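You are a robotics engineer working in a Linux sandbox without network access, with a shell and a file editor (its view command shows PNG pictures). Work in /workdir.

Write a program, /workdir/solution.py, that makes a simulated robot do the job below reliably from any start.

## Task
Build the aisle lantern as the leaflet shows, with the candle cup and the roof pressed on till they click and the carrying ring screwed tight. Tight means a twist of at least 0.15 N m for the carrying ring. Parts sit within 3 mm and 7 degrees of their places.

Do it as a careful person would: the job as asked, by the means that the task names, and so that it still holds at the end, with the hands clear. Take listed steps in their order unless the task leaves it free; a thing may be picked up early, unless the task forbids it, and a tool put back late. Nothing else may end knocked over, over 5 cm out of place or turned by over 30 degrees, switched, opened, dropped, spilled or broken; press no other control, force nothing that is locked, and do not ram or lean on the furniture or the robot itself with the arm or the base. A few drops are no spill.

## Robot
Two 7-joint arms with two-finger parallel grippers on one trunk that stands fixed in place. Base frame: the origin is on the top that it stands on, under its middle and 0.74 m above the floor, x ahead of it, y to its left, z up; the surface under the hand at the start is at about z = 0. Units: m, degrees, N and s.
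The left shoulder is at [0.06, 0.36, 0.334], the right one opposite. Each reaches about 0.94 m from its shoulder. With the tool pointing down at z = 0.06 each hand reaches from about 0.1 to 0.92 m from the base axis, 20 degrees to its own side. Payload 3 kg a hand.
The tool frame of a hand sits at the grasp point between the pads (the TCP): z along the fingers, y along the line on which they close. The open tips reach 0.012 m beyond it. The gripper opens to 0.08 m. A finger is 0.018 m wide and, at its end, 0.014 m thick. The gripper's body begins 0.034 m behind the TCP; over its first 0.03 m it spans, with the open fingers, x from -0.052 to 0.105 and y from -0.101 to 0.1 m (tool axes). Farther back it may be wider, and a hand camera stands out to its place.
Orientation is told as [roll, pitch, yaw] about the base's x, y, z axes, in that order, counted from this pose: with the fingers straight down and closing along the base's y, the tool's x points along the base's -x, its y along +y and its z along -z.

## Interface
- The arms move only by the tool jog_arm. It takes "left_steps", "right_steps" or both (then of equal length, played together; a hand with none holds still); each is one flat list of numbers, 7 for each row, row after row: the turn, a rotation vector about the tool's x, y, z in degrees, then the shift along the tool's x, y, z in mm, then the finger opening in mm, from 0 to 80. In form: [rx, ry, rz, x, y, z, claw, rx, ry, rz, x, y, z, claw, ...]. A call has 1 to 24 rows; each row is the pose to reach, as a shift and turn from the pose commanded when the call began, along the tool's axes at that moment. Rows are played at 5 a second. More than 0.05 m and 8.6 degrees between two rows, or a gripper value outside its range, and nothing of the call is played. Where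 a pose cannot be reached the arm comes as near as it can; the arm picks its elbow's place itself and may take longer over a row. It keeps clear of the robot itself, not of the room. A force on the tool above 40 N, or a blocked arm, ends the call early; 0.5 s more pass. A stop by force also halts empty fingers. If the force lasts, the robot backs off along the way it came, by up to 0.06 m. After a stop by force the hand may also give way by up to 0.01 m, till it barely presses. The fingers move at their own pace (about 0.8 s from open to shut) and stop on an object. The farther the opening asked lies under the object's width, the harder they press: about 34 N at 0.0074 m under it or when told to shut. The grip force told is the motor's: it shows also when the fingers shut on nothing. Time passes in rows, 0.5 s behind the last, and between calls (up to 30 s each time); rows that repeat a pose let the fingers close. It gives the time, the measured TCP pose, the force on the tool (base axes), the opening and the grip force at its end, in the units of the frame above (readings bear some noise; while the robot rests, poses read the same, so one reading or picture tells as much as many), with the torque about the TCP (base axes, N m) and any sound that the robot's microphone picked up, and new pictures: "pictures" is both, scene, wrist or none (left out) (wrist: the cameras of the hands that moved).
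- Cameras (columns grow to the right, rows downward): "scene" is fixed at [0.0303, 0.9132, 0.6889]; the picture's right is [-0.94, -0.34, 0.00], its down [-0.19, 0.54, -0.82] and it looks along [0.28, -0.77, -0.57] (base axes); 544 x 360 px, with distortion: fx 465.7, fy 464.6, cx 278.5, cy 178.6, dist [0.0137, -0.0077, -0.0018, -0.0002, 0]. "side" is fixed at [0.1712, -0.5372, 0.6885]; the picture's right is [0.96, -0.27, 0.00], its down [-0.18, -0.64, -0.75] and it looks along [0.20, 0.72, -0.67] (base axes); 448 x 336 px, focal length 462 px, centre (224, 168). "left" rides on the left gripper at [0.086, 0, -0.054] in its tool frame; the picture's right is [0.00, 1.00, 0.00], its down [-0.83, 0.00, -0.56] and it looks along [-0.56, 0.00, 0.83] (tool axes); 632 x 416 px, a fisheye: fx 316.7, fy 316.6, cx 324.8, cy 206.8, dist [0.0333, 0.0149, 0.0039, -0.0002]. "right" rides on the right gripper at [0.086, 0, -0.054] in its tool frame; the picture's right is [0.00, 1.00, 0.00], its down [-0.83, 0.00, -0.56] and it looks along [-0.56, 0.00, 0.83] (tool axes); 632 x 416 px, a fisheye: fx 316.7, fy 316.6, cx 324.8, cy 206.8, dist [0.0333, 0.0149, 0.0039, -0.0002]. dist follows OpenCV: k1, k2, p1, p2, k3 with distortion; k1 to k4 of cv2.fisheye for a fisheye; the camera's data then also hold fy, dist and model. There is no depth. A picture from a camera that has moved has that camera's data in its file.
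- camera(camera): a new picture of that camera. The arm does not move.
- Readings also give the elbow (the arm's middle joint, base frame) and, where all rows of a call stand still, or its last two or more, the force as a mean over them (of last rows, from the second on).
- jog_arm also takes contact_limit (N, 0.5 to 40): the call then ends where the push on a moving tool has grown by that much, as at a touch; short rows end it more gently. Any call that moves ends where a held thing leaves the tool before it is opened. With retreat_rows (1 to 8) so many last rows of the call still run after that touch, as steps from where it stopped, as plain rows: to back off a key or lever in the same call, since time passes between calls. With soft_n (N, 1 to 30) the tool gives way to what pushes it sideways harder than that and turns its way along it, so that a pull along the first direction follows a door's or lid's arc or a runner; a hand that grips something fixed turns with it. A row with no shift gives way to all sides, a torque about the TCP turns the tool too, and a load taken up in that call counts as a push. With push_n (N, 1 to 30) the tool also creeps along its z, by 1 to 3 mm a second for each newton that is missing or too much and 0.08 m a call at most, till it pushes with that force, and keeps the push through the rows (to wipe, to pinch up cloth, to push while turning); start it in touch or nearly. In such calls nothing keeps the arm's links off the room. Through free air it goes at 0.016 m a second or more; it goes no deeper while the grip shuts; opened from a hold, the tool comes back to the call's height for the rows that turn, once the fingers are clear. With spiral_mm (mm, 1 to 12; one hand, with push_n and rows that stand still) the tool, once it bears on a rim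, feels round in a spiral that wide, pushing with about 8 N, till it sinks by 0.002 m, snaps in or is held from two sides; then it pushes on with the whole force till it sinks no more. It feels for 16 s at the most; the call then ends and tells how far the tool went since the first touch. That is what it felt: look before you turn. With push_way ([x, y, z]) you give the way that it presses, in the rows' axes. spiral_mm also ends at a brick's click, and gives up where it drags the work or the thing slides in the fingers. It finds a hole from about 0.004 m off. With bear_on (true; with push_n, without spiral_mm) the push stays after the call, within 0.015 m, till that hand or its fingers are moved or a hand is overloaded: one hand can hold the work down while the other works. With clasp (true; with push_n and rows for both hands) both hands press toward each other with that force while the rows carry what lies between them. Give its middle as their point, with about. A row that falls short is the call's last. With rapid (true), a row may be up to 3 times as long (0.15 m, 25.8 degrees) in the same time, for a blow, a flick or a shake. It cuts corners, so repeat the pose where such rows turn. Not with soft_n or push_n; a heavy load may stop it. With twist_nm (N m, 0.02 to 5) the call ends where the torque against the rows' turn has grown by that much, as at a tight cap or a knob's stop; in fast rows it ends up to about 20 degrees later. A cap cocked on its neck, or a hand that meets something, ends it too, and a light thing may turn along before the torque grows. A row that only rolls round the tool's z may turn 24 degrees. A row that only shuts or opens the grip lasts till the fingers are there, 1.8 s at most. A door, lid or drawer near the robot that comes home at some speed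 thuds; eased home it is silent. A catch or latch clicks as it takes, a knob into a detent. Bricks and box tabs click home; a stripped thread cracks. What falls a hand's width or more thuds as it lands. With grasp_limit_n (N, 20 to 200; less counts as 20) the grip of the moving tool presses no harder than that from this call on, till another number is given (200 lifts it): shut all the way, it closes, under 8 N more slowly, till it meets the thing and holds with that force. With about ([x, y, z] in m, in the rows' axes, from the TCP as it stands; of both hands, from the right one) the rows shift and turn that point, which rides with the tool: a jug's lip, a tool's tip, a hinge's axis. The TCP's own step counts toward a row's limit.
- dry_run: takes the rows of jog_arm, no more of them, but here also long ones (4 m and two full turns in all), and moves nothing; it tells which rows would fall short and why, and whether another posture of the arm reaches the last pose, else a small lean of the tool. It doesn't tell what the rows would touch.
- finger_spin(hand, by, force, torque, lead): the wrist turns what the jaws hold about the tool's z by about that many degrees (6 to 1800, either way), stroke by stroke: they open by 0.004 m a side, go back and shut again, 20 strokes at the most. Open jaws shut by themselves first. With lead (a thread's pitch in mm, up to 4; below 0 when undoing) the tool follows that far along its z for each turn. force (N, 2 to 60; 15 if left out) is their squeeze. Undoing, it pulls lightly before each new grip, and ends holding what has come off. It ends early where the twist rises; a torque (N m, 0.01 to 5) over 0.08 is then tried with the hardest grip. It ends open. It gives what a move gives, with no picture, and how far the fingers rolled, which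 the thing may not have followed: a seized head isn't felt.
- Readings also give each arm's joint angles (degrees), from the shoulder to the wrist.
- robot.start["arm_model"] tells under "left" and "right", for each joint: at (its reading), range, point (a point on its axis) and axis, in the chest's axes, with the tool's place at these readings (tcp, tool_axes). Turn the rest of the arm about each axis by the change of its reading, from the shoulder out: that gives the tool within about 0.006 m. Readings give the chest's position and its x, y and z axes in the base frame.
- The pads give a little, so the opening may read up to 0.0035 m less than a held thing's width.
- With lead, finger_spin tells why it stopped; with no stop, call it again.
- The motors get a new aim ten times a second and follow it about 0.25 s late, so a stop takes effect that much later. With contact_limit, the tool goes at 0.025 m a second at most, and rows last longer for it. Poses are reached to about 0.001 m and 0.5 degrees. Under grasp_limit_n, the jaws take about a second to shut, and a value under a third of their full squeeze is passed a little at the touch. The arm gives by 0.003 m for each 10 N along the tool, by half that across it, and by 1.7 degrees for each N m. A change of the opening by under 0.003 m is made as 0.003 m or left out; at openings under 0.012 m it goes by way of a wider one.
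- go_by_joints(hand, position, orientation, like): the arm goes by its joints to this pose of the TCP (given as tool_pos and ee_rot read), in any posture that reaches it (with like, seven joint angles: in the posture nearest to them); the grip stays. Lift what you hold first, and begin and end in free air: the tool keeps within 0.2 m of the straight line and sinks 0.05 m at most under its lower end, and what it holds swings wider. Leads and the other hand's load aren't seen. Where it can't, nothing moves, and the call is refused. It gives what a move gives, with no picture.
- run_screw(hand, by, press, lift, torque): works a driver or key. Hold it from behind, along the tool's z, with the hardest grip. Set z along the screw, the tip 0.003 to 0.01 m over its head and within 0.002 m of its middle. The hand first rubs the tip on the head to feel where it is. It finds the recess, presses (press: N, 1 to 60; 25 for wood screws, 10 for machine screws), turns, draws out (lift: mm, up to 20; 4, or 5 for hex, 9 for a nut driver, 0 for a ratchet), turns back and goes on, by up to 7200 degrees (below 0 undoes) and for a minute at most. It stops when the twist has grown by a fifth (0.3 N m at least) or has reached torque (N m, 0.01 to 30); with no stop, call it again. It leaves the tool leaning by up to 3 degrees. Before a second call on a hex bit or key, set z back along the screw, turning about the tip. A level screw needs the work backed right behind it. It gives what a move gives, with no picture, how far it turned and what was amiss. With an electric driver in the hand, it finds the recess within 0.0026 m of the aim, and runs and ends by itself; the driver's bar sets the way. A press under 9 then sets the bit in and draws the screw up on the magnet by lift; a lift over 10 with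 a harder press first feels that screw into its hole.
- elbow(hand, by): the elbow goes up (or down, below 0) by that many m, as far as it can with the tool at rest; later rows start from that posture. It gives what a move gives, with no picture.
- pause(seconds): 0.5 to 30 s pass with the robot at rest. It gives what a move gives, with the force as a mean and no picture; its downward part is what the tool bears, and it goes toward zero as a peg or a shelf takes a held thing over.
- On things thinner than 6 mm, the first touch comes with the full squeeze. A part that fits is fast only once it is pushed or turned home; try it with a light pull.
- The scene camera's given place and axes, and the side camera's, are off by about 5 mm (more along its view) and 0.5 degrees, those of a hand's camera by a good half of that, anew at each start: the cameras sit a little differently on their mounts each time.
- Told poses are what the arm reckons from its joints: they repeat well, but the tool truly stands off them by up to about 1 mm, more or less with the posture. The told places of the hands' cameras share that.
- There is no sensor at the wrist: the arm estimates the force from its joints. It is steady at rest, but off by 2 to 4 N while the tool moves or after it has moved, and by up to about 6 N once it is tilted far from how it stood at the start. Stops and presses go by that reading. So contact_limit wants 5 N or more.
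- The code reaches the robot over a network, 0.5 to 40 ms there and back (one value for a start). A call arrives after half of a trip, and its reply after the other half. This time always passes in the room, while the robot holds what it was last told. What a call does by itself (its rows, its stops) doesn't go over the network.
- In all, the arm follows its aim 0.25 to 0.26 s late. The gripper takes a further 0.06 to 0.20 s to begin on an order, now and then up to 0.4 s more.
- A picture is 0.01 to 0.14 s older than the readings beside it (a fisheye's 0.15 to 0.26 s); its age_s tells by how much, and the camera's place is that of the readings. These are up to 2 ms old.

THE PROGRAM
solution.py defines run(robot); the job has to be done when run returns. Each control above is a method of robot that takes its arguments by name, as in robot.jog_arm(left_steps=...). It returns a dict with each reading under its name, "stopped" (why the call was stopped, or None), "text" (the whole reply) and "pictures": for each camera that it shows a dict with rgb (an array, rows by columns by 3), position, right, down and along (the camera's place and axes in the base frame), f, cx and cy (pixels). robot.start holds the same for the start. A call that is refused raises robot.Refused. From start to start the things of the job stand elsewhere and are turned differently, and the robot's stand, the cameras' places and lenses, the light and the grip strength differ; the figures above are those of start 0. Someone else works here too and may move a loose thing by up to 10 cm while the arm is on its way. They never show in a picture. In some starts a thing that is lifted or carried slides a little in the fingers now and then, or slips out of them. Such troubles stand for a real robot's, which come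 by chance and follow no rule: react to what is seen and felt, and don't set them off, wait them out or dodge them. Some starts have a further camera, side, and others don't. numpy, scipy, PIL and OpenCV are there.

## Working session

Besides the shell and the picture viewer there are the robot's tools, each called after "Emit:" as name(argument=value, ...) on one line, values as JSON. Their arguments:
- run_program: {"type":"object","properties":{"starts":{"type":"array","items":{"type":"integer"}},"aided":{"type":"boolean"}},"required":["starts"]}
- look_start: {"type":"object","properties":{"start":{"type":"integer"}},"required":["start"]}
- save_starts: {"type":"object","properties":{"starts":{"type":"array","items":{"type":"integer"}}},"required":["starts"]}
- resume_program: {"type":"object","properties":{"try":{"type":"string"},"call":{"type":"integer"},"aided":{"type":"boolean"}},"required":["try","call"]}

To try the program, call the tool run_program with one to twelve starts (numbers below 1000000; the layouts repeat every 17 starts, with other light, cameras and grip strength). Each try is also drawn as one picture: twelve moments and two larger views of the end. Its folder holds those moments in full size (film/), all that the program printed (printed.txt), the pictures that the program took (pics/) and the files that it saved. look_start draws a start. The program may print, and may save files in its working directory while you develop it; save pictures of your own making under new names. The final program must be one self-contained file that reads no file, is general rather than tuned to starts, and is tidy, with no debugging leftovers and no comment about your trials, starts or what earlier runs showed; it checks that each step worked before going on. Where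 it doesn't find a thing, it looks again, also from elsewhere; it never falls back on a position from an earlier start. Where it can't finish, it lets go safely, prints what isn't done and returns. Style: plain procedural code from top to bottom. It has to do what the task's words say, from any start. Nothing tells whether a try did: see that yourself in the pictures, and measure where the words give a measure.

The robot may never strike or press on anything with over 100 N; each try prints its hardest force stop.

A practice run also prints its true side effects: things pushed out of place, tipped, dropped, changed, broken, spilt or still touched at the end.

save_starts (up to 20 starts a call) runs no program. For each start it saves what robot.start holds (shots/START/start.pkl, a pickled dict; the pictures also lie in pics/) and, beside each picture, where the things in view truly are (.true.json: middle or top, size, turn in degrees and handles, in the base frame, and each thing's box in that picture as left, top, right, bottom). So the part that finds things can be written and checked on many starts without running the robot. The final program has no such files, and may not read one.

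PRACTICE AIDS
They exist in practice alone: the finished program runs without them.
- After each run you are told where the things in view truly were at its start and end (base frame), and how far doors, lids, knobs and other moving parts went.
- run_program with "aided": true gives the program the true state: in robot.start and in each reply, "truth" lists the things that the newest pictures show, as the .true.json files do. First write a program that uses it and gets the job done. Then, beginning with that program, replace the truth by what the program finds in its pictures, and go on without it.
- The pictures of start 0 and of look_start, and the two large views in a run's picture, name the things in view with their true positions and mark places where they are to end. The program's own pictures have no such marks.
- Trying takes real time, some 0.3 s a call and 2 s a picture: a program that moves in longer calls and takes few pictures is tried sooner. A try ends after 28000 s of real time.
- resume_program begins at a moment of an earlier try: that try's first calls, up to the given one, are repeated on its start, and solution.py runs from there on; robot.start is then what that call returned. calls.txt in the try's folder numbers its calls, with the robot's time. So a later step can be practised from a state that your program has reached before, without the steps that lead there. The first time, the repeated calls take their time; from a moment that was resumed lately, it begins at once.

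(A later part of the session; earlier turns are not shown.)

Emit:
run_program(starts=[183,184,185,186,187,188,189,190,191,192,193,194])

```text
start 183: the program ran to its end; ended at 861 s after 510 calls; force stops 0; side effects: none; picture: runs/047_start183/film.png
truly, at the start (base frame, m): lantern frame middle [0.181, 0.104, 0.072], turned 61.0 degrees; votive candle middle [0.358, 0.43, 0.026], turned -78.0 degrees; lantern pane middle [0.344, -0.021, 0.07], turned 21.0 degrees; lantern pane middle [0.36, -0.063, 0.07], turned 21.0 degrees; lantern pane middle [0.379, -0.111, 0.07], turned 21.0 degrees; lantern pane middle [0.395, -0.152, 0.07], turned 21.0 degrees; chimney hood middle [0.346, 0.211, 0.006], turned -119.0 degrees; candle cup middle [0.45, 0.266, 0.024], turned 114.0 degrees; lantern roof middle [0.235, 0.466, 0.046], turned 10.0 degrees; carrying ring middle [0.224, -0.077, 0.01], turned -130.0 degrees; leaflet middle [0.611, 0.491, 0.133], turned -94.0 degrees; pane block middle [0.37, -0.087, 0.016], turned -69.0 degrees
truly, at the end (base frame, m): lantern frame middle [0.215, 0.124, 0.072], turned 61.0 degrees; votive candle middle [0.215, 0.123, 0.077], turned -47.0 degrees; lantern pane middle [0.19, 0.078, 0.08], turned -29.0 degrees; lantern pane middle [0.241, 0.169, 0.08], turned 151.0 degrees; lantern pane middle [0.261, 0.099, 0.08], turned 61.0 degrees; lantern pane middle [0.17, 0.148, 0.08], turned -119.0 degrees; chimney hood middle [0.215, 0.123, 0.209], turned -53.0 degrees; candle cup middle [0.215, 0.124, 0.042], turned 160.0 degrees; lantern roof middle [0.215, 0.124, 0.181], turned -29.0 degrees; carrying ring middle [0.215, 0.124, 0.243], turned -22.0 degrees; pane block middle [0.37, -0.087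, 0.016], turned -69.0 degrees
pane 1: the pane 1 slipped out of the fingers
pane 4: the pane 1 has been dragged to where a finger can get under it
pane 4: the pane 1 slipped out of the fingers
The lantern is built.

start 184: the program ran to its end; ended at 604 s after 356 calls; force stops 0; side effects: none; picture: runs/047_start184/film.png
truly, at the start (base frame, m): lantern frame middle [0.354, 0.166, 0.072], turned 40.0 degrees; votive candle middle [0.318, 0.339, 0.026], turned 69.0 degrees; lantern pane middle [0.233, 0.03, 0.07], turned -36.0 degrees; lantern pane middle [0.207, -0.005, 0.07], turned -36.0 degrees; lantern pane middle [0.176, -0.047, 0.07], turned -36.0 degrees; lantern pane middle [0.15, -0.083, 0.07], turned -36.0 degrees; chimney hood middle [0.426, -0.067, 0.006], turned -49.0 degrees; candle cup middle [0.505, 0.134, 0.024], turned 4.0 degrees; lantern roof middle [0.52, 0.347, 0.046], turned -15.0 degrees; carrying ring middle [0.136, 0.074, 0.01], turned 63.0 degrees; leaflet middle [0.701, 0.105, 0.133], turned -138.0 degrees; pane block middle [0.191, -0.026, 0.016], turned -126.0 degrees
truly, at the end (base frame, m): lantern frame middle [0.354, 0.166, 0.072], turned 40.0 degrees; votive candle middle [0.353, 0.166, 0.077], turned 34.0 degrees; lantern pane middle [0.32, 0.206, 0.08], turned 40.0 degrees; lantern pane middle [0.394, 0.199, 0.08], turned -50.0 degrees; lantern pane middle [0.387, 0.126, 0.08], turned 40.0 degrees; lantern pane middle [0.314, 0.133, 0.08], turned -50.0 degrees; chimney hood middle [0.355, 0.167, 0.209], turned -39.0 degrees; candle cup middle [0.354, 0.166, 0.042], turned 88.0 degrees; lantern roof middle [0.354, 0.166, 0.181], turned -50.0 degrees; carrying ring middle [0.354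, 0.166, 0.243], turned -162.0 degrees; pane block middle [0.191, -0.026, 0.016], turned -126.0 degrees; leaflet middle [0.701, 0.105, 0.133], turned -138.0 degrees
The lantern is built.

start 185: the program ran to its end; ended at 762 s after 449 calls; force stops 0; side effects: none; picture: runs/047_start185/film.png
truly, at the start (base frame, m): lantern frame middle [0.228, 0.106, 0.072], turned -159.0 degrees; votive candle middle [0.159, 0.243, 0.026], turned -155.0 degrees; lantern pane middle [0.386, 0.097, 0.07], turned 2.0 degrees; lantern pane middle [0.388, 0.053, 0.07], turned 2.0 degrees; lantern pane middle [0.391, 0.001, 0.07], turned 2.0 degrees; lantern pane middle [0.393, -0.043, 0.07], turned 2.0 degrees; chimney hood middle [0.381, -0.217, 0.006], turned 179.0 degrees; candle cup middle [0.29, 0.31, 0.024], turned -50.0 degrees; lantern roof middle [0.26, 0.488, 0.046], turned 19.0 degrees; carrying ring middle [0.467, -0.16, 0.01], turned 95.0 degrees; leaflet middle [0.636, 0.463, 0.133], turned -87.0 degrees; pane block middle [0.389, 0.027, 0.016], turned -88.0 degrees
truly, at the end (base frame, m): lantern frame middle [0.229, 0.104, 0.072], turned -161.0 degrees; votive candle middle [0.23, 0.104, 0.077], turned -78.0 degrees; lantern pane middle [0.18, 0.087, 0.08], turned -71.0 degrees; lantern pane middle [0.278, 0.12, 0.08], turned -71.0 degrees; lantern pane middle [0.212, 0.153, 0.08], turned 19.0 degrees; lantern pane middle [0.245, 0.055, 0.08], turned 19.0 degrees; chimney hood middle [0.229, 0.103, 0.209], turned -132.0 degrees; candle cup middle [0.229, 0.104, 0.042], turned -16.0 degrees; lantern roof middle [0.229, 0.104, 0.181], turned -71.0 degrees; carrying ring middle [0.229, 0.104, 0.243], turned 176.0 degrees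; pane block middle [0.389, 0.027, 0.016], turned -87.0 degrees
candle: the candle does not go in with this grip
The lantern is built.

start 186: the program ran to its end; ended at 905 s after 529 calls; force stops 0; side effects: none; picture: runs/047_start186/film.png
truly, at the start (base frame, m): lantern frame middle [0.188, 0.159, 0.072], turned -74.0 degrees; votive candle middle [0.355, 0.361, 0.026], turned 22.0 degrees; lantern pane middle [0.315, -0.085, 0.07], turned -61.0 degrees; lantern pane middle [0.276, -0.106, 0.07], turned -61.0 degrees; lantern pane middle [0.23, -0.131, 0.07], turned -61.0 degrees; lantern pane middle [0.191, -0.152, 0.07], turned -61.0 degrees; chimney hood middle [0.288, 0.319, 0.006], turned 94.0 degrees; candle cup middle [0.338, 0.115, 0.024], turned -36.0 degrees; lantern roof middle [0.552, 0.359, 0.046], turned -137.0 degrees; carrying ring middle [0.115, -0.038, 0.01], turned 179.0 degrees; leaflet middle [0.708, 0.212, 0.133], turned -135.0 degrees
truly, at the end (base frame, m): lantern frame middle [0.217, 0.136, 0.072], turned -75.0 degrees; votive candle middle [0.216, 0.136, 0.077], turned 22.0 degrees; lantern pane middle [0.167, 0.122, 0.08], turned 105.0 degrees; lantern pane middle [0.204, 0.186, 0.08], turned 15.0 degrees; lantern pane middle [0.267, 0.149, 0.08], turned 105.0 degrees; lantern pane middle [0.231, 0.086, 0.08], turned -165.0 degrees; chimney hood middle [0.217, 0.136, 0.209], turned 94.0 degrees; candle cup middle [0.217, 0.136, 0.042], turned -21.0 degrees; lantern roof middle [0.217, 0.136, 0.181], turned -165.0 degrees; carrying ring middle [0.217, 0.136, 0.243], turned -127.0 degrees; pane block middle [0.253, -0.119, 0.016], turned -151.0 degrees
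pane 2: the pane 2 slipped out of the fingers
roof: the roof slipped out of the fingers
roof: the roof slipped out of the fingers
roof: the roof slipped out of the fingers
The lantern is built.

start 187: the program ran to its end; ended at 707 s after 412 calls; force stops 0; side effects: none; picture: runs/047_start187/film.png
truly, at the start (base frame, m): lantern frame middle [0.179, 0.191, 0.072], turned -88.0 degrees; votive candle middle [0.295, 0.24, 0.026], turned 149.0 degrees; lantern pane middle [0.379, 0.02, 0.07], turned -6.0 degrees; lantern pane middle [0.374, -0.024, 0.07], turned -6.0 degrees; lantern pane middle [0.368, -0.075, 0.07], turned -6.0 degrees; lantern pane middle [0.363, -0.119, 0.07], turned -6.0 degrees; chimney hood middle [0.523, -0.002, 0.006], turned -123.0 degrees; candle cup middle [0.436, 0.133, 0.024], turned 61.0 degrees; lantern roof middle [0.338, 0.445, 0.046], turned -97.0 degrees; carrying ring middle [0.21, -0.006, 0.01], turned 56.0 degrees; leaflet middle [0.615, 0.392, 0.133], turned -86.0 degrees; pane block middle [0.371, -0.049, 0.016], turned -96.0 degrees
truly, at the end (base frame, m): lantern frame middle [0.213, 0.133, 0.072], turned -89.0 degrees; votive candle middle [0.213, 0.132, 0.077], turned 165.0 degrees; lantern pane middle [0.161, 0.132, 0.08], turned 91.0 degrees; lantern pane middle [0.265, 0.133, 0.08], turned 91.0 degrees; lantern pane middle [0.213, 0.185, 0.08], turned 1.0 degrees; lantern pane middle [0.214, 0.081, 0.08], turned 1.0 degrees; chimney hood middle [0.213, 0.133, 0.209], turned -92.0 degrees; candle cup middle [0.213, 0.133, 0.042], turned 121.0 degrees; lantern roof middle [0.213, 0.133, 0.181], turned 1.0 degrees; carrying ring middle [0.213, 0.133, 0.243], turned -145.0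 degrees; pane block middle [0.371, -0.049, 0.016], turned -96.0 degrees
The lantern is built.

start 188: the program ran to its end; ended at 645 s after 376 calls; force stops 0; side effects: none; picture: runs/047_start188/film.png
truly, at the start (base frame, m): lantern frame middle [0.324, 0.023, 0.072], turned 5.0 degrees; votive candle middle [0.218, 0.204, 0.026], turned 6.0 degrees; lantern pane middle [0.38, -0.096, 0.07], turned 5.0 degrees; lantern pane middle [0.384, -0.14, 0.07], turned 5.0 degrees; lantern pane middle [0.388, -0.191, 0.07], turned 5.0 degrees; lantern pane middle [0.392, -0.236, 0.07], turned 5.0 degrees; chimney hood middle [0.19, -0.112, 0.006], turned 166.0 degrees; candle cup middle [0.393, 0.176, 0.024], turned 132.0 degrees; lantern roof middle [0.356, 0.386, 0.046], turned 158.0 degrees; carrying ring middle [0.49, -0.063, 0.01], turned 41.0 degrees; leaflet middle [0.618, 0.239, 0.133], turned -97.0 degrees; pane block middle [0.386, -0.166, 0.016], turned -85.0 degrees
truly, at the end (base frame, m): lantern frame middle [0.324, 0.022, 0.072], turned 4.0 degrees; votive candle middle [0.323, 0.022, 0.077], turned 26.0 degrees; lantern pane middle [0.32, 0.073, 0.08], turned 4.0 degrees; lantern pane middle [0.375, 0.026, 0.08], turned -86.0 degrees; lantern pane middle [0.272, 0.018, 0.08], turned -85.0 degrees; lantern pane middle [0.328, -0.029, 0.08], turned 4.0 degrees; chimney hood middle [0.324, 0.022, 0.209], turned 170.0 degrees; candle cup middle [0.324, 0.022, 0.042], turned 108.0 degrees; lantern roof middle [0.324, 0.022, 0.181], turned 4.0 degrees; carrying ring middle [0.324, 0.022, 0.243], turned 123.0 degrees; pane block middle [0.386, -0.166, 0.016], turned -85.0 degrees
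The lantern is built.

start 189: the program ran to its end; ended at 632 s after 367 calls; force stops 0; side effects: none; picture: runs/047_start189/film.png
truly, at the start (base frame, m): lantern frame middle [0.267, 0.106, 0.072], turned 96.0 degrees; votive candle middle [0.214, 0.272, 0.026], turned -41.0 degrees; lantern pane middle [0.368, -0.018, 0.07], turned 11.0 degrees; lantern pane middle [0.376, -0.062, 0.07], turned 11.0 degrees; lantern pane middle [0.385, -0.112, 0.07], turned 11.0 degrees; lantern pane middle [0.394, -0.156, 0.07], turned 11.0 degrees; chimney hood middle [0.1, -0.148, 0.006], turned 169.0 degrees; candle cup middle [0.444, 0.169, 0.024], turned 180.0 degrees; lantern roof middle [0.388, 0.368, 0.046], turned 11.0 degrees; carrying ring middle [0.078, 0.142, 0.01], turned -131.0 degrees; leaflet middle [0.591, 0.45, 0.133], turned -90.0 degrees; pane block middle [0.381, -0.087, 0.016], turned -79.0 degrees
truly, at the end (base frame, m): lantern frame middle [0.389, 0.093, 0.072], turned 97.0 degrees; votive candle middle [0.389, 0.093, 0.077], turned -94.0 degrees; lantern pane middle [0.395, 0.042, 0.08], turned 6.0 degrees; lantern pane middle [0.441, 0.099, 0.08], turned 97.0 degrees; lantern pane middle [0.383, 0.145, 0.08], turned 7.0 degrees; lantern pane middle [0.337, 0.087, 0.08], turned 97.0 degrees; chimney hood middle [0.389, 0.093, 0.209], turned 160.0 degrees; candle cup middle [0.389, 0.093, 0.042], turned 157.0 degrees; lantern roof middle [0.389, 0.093, 0.181], turned 7.0 degrees; carrying ring middle [0.389, 0.093, 0.243], turned -17.0 degrees; pane block middle [0.381, -0.087, 0.016], turned -79.0 degrees
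The lantern is built.

start 190: the program ran to its end; ended at 691 s after 407 calls; force stops 0; side effects: none; picture: runs/047_start190/film.png
truly, at the start (base frame, m): lantern frame middle [0.238, -0.099, 0.072], turned -174.0 degrees; votive candle middle [0.474, 0.051, 0.026], turned 34.0 degrees; lantern pane middle [0.552, -0.171, 0.07], turned -30.0 degrees; lantern pane middle [0.53, -0.21, 0.07], turned -30.0 degrees; lantern pane middle [0.504, -0.254, 0.07], turned -30.0 degrees; lantern pane middle [0.482, -0.293, 0.07], turned -30.0 degrees; chimney hood middle [0.334, -0.337, 0.006], turned 134.0 degrees; candle cup middle [0.21, 0.297, 0.024], turned 117.0 degrees; lantern roof middle [0.339, 0.158, 0.046], turned 113.0 degrees; carrying ring middle [0.259, -0.438, 0.01], turned 10.0 degrees; leaflet middle [0.629, 0.184, 0.133], turned -93.0 degrees; pane block middle [0.517, -0.232, 0.016], turned -120.0 degrees
truly, at the end (base frame, m): lantern frame middle [0.238, -0.099, 0.072], turned -174.0 degrees; votive candle middle [0.237, -0.099, 0.077], turned 39.0 degrees; lantern pane middle [0.186, -0.104, 0.08], turned -84.0 degrees; lantern pane middle [0.233, -0.048, 0.08], turned 6.0 degrees; lantern pane middle [0.29, -0.094, 0.08], turned -84.0 degrees; lantern pane middle [0.243, -0.151, 0.08], turned 6.0 degrees; chimney hood middle [0.238, -0.099, 0.209], turned 140.0 degrees; candle cup middle [0.238, -0.099, 0.042], turned 125.0 degrees; lantern roof middle [0.238, -0.099, 0.181], turned 96.0 degrees; carrying ring middle [0.238, -0.099, 0.243], turned -168.0 degrees
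roof: the roof slipped out of the fingers
The lantern is built.

start 191: the program ran to its end; ended at 722 s after 416 calls; force stops 0; side effects: none; picture: runs/047_start191/film.png
truly, at the start (base frame, m): lantern frame middle [0.252, 0.076, 0.072], turned 101.0 degrees; votive candle middle [0.263, 0.314, 0.026], turned 6.0 degrees; lantern pane middle [0.528, -0.089, 0.07], turned -25.0 degrees; lantern pane middle [0.51, -0.13, 0.07], turned -25.0 degrees; lantern pane middle [0.488, -0.177, 0.07], turned -25.0 degrees; lantern pane middle [0.47, -0.217, 0.07], turned -25.0 degrees; chimney hood middle [0.286, -0.259, 0.006], turned -171.0 degrees; candle cup middle [0.067, 0.183, 0.024], turned 109.0 degrees; lantern roof middle [0.391, 0.288, 0.046], turned -136.0 degrees; carrying ring middle [0.281, -0.067, 0.01], turned -116.0 degrees; leaflet middle [0.633, 0.272, 0.133], turned -93.0 degrees; pane block middle [0.499, -0.153, 0.016], turned -115.0 degrees
truly, at the end (base frame, m): lantern frame middle [0.333, 0.05, 0.072], turned 101.0 degrees; votive candle middle [0.334, 0.05, 0.077], turned 2.0 degrees; lantern pane middle [0.282, 0.041, 0.08], turned -79.0 degrees; lantern pane middle [0.384, 0.061, 0.08], turned -79.0 degrees; lantern pane middle [0.323, 0.101, 0.08], turned 11.0 degrees; lantern pane middle [0.344, 0.0, 0.08], turned 11.0 degrees; chimney hood middle [0.333, 0.05, 0.209], turned -156.0 degrees; candle cup middle [0.333, 0.05, 0.042], turned 119.0 degrees; lantern roof middle [0.333, 0.05, 0.181], turned -169.0 degrees; carrying ring middle [0.333, 0.05, 0.243], turned -42.0 degrees; pane block middle [0.499, -0.153, 0.016], turned -115.0 degrees
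ring: the ring slipped out of the fingers
The lantern is built.

start 192: the program ran to its end; ended at 885 s after 503 calls; force stops 0; side effects: none; picture: runs/047_start192/film.png
truly, at the start (base frame, m): lantern frame middle [0.374, 0.249, 0.072], turned 87.0 degrees; votive candle middle [0.224, 0.337, 0.026], turned 73.0 degrees; lantern pane middle [0.392, 0.036, 0.07], turned 13.0 degrees; lantern pane middle [0.402, -0.007, 0.07], turned 13.0 degrees; lantern pane middle [0.413, -0.057, 0.07], turned 13.0 degrees; lantern pane middle [0.423, -0.1, 0.07], turned 13.0 degrees; chimney hood middle [0.237, 0.19, 0.006], turned -162.0 degrees; candle cup middle [0.165, 0.418, 0.024], turned 76.0 degrees; lantern roof middle [0.382, 0.431, 0.046], turned -79.0 degrees; carrying ring middle [0.208, -0.118, 0.01], turned 173.0 degrees; leaflet middle [0.584, 0.517, 0.133], turned -95.0 degrees
truly, at the end (base frame, m): lantern frame middle [0.374, 0.25, 0.072], turned 86.0 degrees; votive candle middle [0.373, 0.25, 0.077], turned -66.0 degrees; lantern pane middle [0.426, 0.247, 0.08], turned 86.0 degrees; lantern pane middle [0.377, 0.302, 0.08], turned -4.0 degrees; lantern pane middle [0.321, 0.253, 0.08], turned 86.0 degrees; lantern pane middle [0.37, 0.198, 0.08], turned -4.0 degrees; chimney hood middle [0.374, 0.25, 0.209], turned 133.0 degrees; candle cup middle [0.374, 0.25, 0.042], turned 39.0 degrees; lantern roof middle [0.374, 0.25, 0.181], turned -94.0 degrees; carrying ring middle [0.374, 0.25, 0.243], turned -23.0 degrees; leaflet middle [0.584, 0.517, 0.133], turned -95.0 degrees; pane block middle [0.407, -0.032, 0.016], turned -77.0 degrees
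cup: the cup slipped out of the fingers
roof: the roof slipped out of the fingers
The lantern is built.

start 193: the program ran to its end; ended at 709 s after 407 calls; force stops 0; side effects: none; picture: runs/047_start193/film.png
truly, at the start (base frame, m): lantern frame middle [0.139, 0.192, 0.072], turned -82.0 degrees; votive candle middle [0.162, 0.487, 0.026], turned -156.0 degrees; lantern pane middle [0.318, 0.088, 0.07], turned -2.0 degrees; lantern pane middle [0.316, 0.044, 0.07], turned -2.0 degrees; lantern pane middle [0.314, -0.007, 0.07], turned -2.0 degrees; lantern pane middle [0.313, -0.052, 0.07], turned -2.0 degrees; chimney hood middle [0.325, 0.181, 0.006], turned -46.0 degrees; candle cup middle [0.459, 0.058, 0.024], turned -173.0 degrees; lantern roof middle [0.378, 0.49, 0.046], turned -133.0 degrees; carrying ring middle [0.093, -0.1, 0.01], turned 137.0 degrees; leaflet middle [0.597, 0.477, 0.133], turned -93.0 degrees; pane block middle [0.315, 0.018, 0.016], turned -92.0 degrees
truly, at the end (base frame, m): lantern frame middle [0.18, 0.14, 0.072], turned -82.0 degrees; votive candle middle [0.181, 0.14, 0.077], turned 136.0 degrees; lantern pane middle [0.129, 0.133, 0.08], turned -82.0 degrees; lantern pane middle [0.173, 0.191, 0.08], turned 8.0 degrees; lantern pane middle [0.187, 0.088, 0.08], turned 8.0 degrees; lantern pane middle [0.232, 0.146, 0.08], turned -82.0 degrees; chimney hood middle [0.179, 0.14, 0.209], turned -84.0 degrees; candle cup middle [0.18, 0.14, 0.042], turned -166.0 degrees; lantern roof middle [0.18, 0.14, 0.181], turned -172.0 degrees; carrying ring middle [0.18, 0.14, 0.243], turned 13.0 degrees; pane block middle [0.315, 0.018, 0.016], turned -92.0 degrees
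The lantern is built.

start 194: the program ran to its end; ended at 630 s after 376 calls; force stops 0; side effects: none; picture: runs/047_start194/film.png
truly, at the start (base frame, m): lantern frame middle [0.412, 0.17, 0.072], turned 90.0 degrees; votive candle middle [0.406, 0.391, 0.026], turned -103.0 degrees; lantern pane middle [0.378, -0.005, 0.07], turned 4.0 degrees; lantern pane middle [0.381, -0.05, 0.07], turned 4.0 degrees; lantern pane middle [0.384, -0.101, 0.07], turned 4.0 degrees; lantern pane middle [0.387, -0.145, 0.07], turned 4.0 degrees; chimney hood middle [0.466, -0.244, 0.006], turned 63.0 degrees; candle cup middle [0.226, 0.107, 0.024], turned 136.0 degrees; lantern roof middle [0.267, 0.324, 0.046], turned -93.0 degrees; carrying ring middle [0.497, -0.023, 0.01], turned 74.0 degrees; pane block middle [0.383, -0.075, 0.016], turned -86.0 degrees; leaflet middle [0.609, 0.511, 0.133], turned -78.0 degrees
truly, at the end (base frame, m): lantern frame middle [0.411, 0.17, 0.072], turned 89.0 degrees; votive candle middle [0.411, 0.171, 0.077], turned 166.0 degrees; lantern pane middle [0.463, 0.169, 0.08], turned 89.0 degrees; lantern pane middle [0.359, 0.171, 0.08], turned 89.0 degrees; lantern pane middle [0.412, 0.222, 0.08], turned -1.0 degrees; lantern pane middle [0.411, 0.118, 0.08], turned -1.0 degrees; chimney hood middle [0.411, 0.17, 0.209], turned 74.0 degrees; candle cup middle [0.411, 0.17, 0.042], turned 151.0 degrees; lantern roof middle [0.411, 0.17, 0.181], turned -91.0 degrees; carrying ring middle [0.411, 0.17, 0.243], turned 180.0 degrees; pane block middle [0.383, -0.075, 0.016], turned -86.0 degrees
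pane 1: the pane 1 slipped out of the fingers
hood: the hood slipped out of the fingers
The lantern is built.
```

```bash
cd /workdir; python3 - <<'E'
import cv2,numpy as np,glob
ims=[]
for s in range(183,195):
    im=cv2.imread(sorted(glob.glob(f'runs/047_start{s}/film/11_*.png'))[0]); im=cv2.resize(im,(480,318)); cv2.putText(im,str(s),(5,22),0,0.8,(0,0,255),2); ims.append(im)
cv2.imwrite('view/s.png',np.vstack([np.hstack(ims[i:i+3]) for i in range(0,12,3)]))
E
cmp solution.py runs/047_start194/solution.py && echo "solution.py is the file that ran"; grep -c slipped runs/047_start*/printed.txt | tr '\n' ' '
```

```text
solution.py is the file that ran
runs/047_start183/printed.txt:2 runs/047_start184/printed.txt:0 runs/047_start185/printed.txt:0 runs/047_start186/printed.txt:4 runs/047_start187/printed.txt:0 runs/047_start188/printed.txt:0 runs/047_start189/printed.txt:0 runs/047_start190/printed.txt:1 runs/047_start191/printed.txt:1 runs/047_start192/printed.txt:2 runs/047_start193/printed.txt:0 runs/047_start194/printed.txt:2 
```

View /workdir/view/s.png

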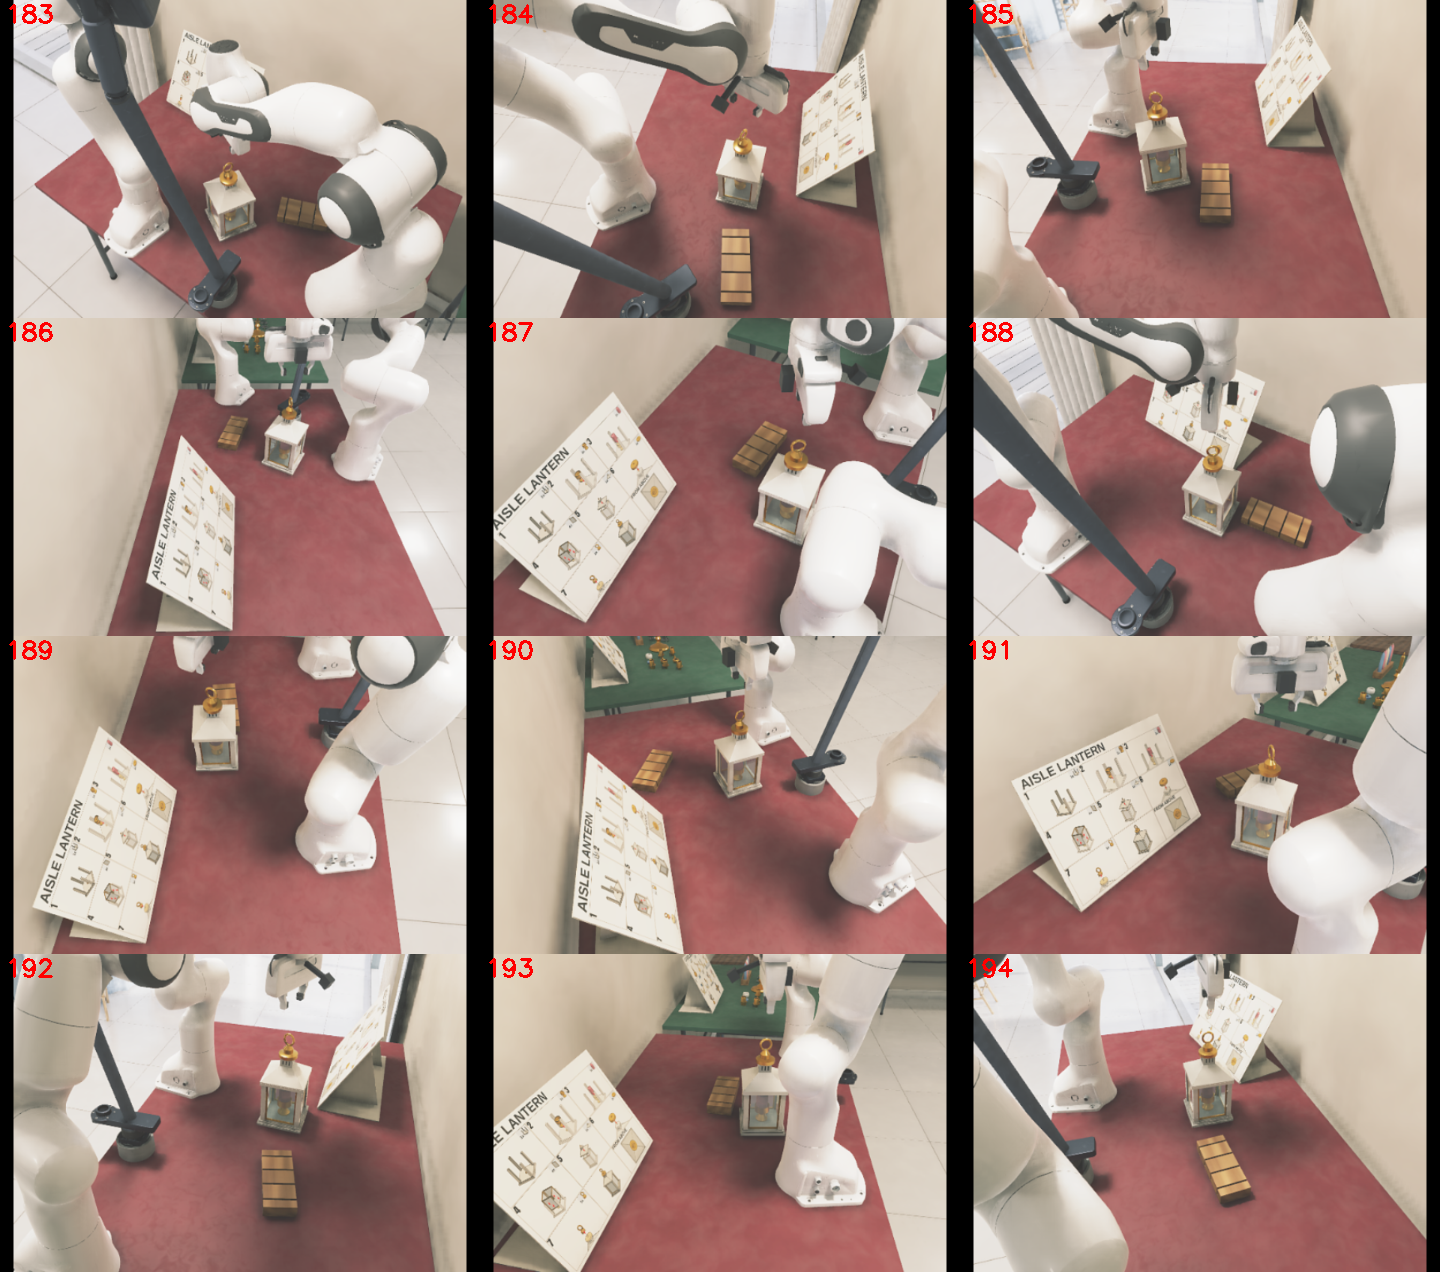

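View /workdir/runs/047_start185/film.png

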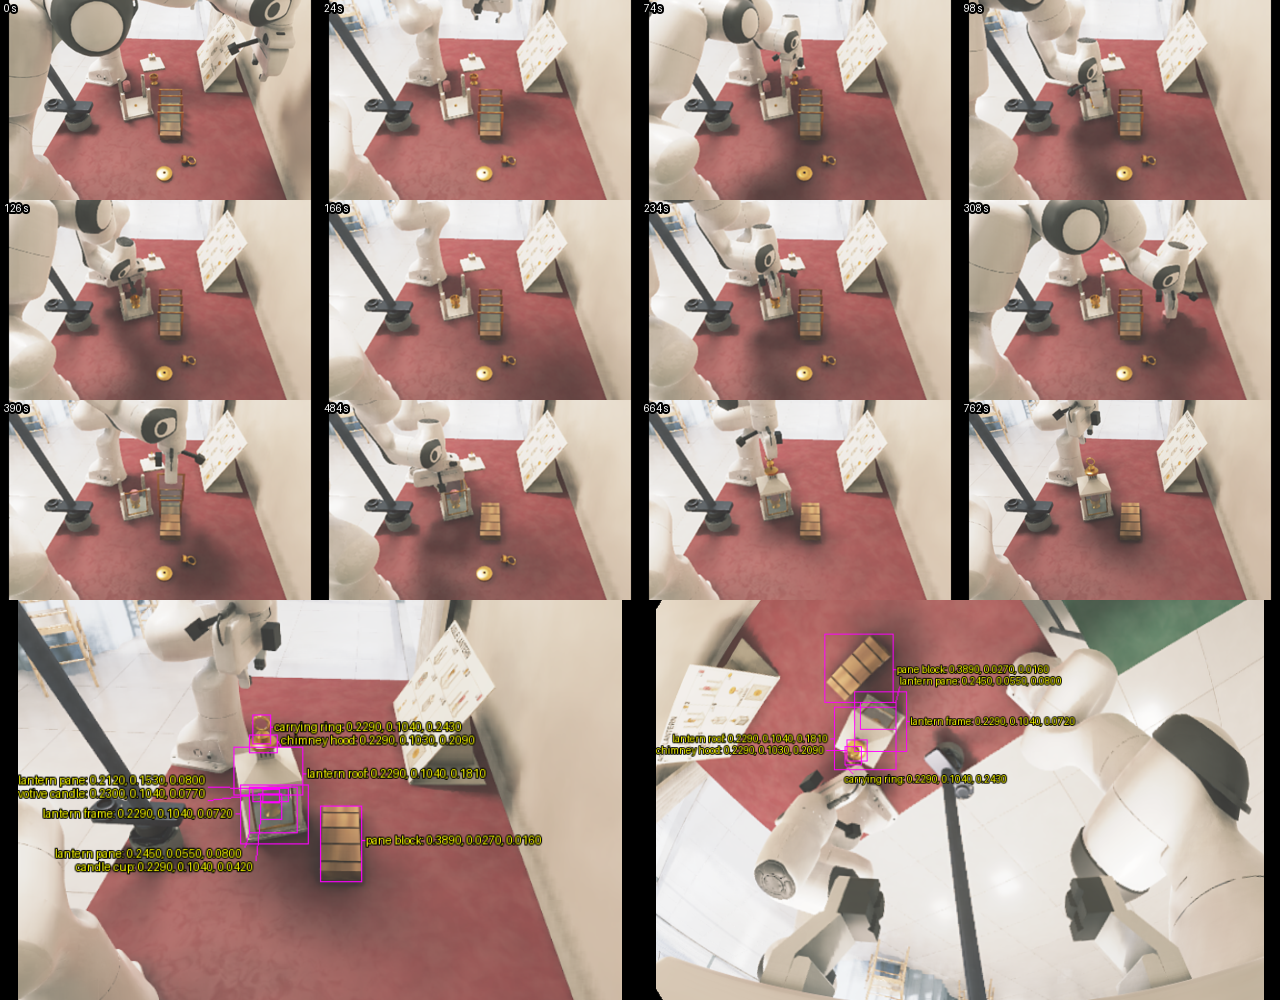

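```bash
cd /workdir && wc -l solution.py && python3 -m py_compile solution.py && echo compiled && grep -n "^def run" solution.py && grep -nE "open\(|pickle|truth|imwrite|imread|np\.load|np\.save" solution.py | head
```

```text
2194 solution.py
compiled
2185:def run(robot):
```

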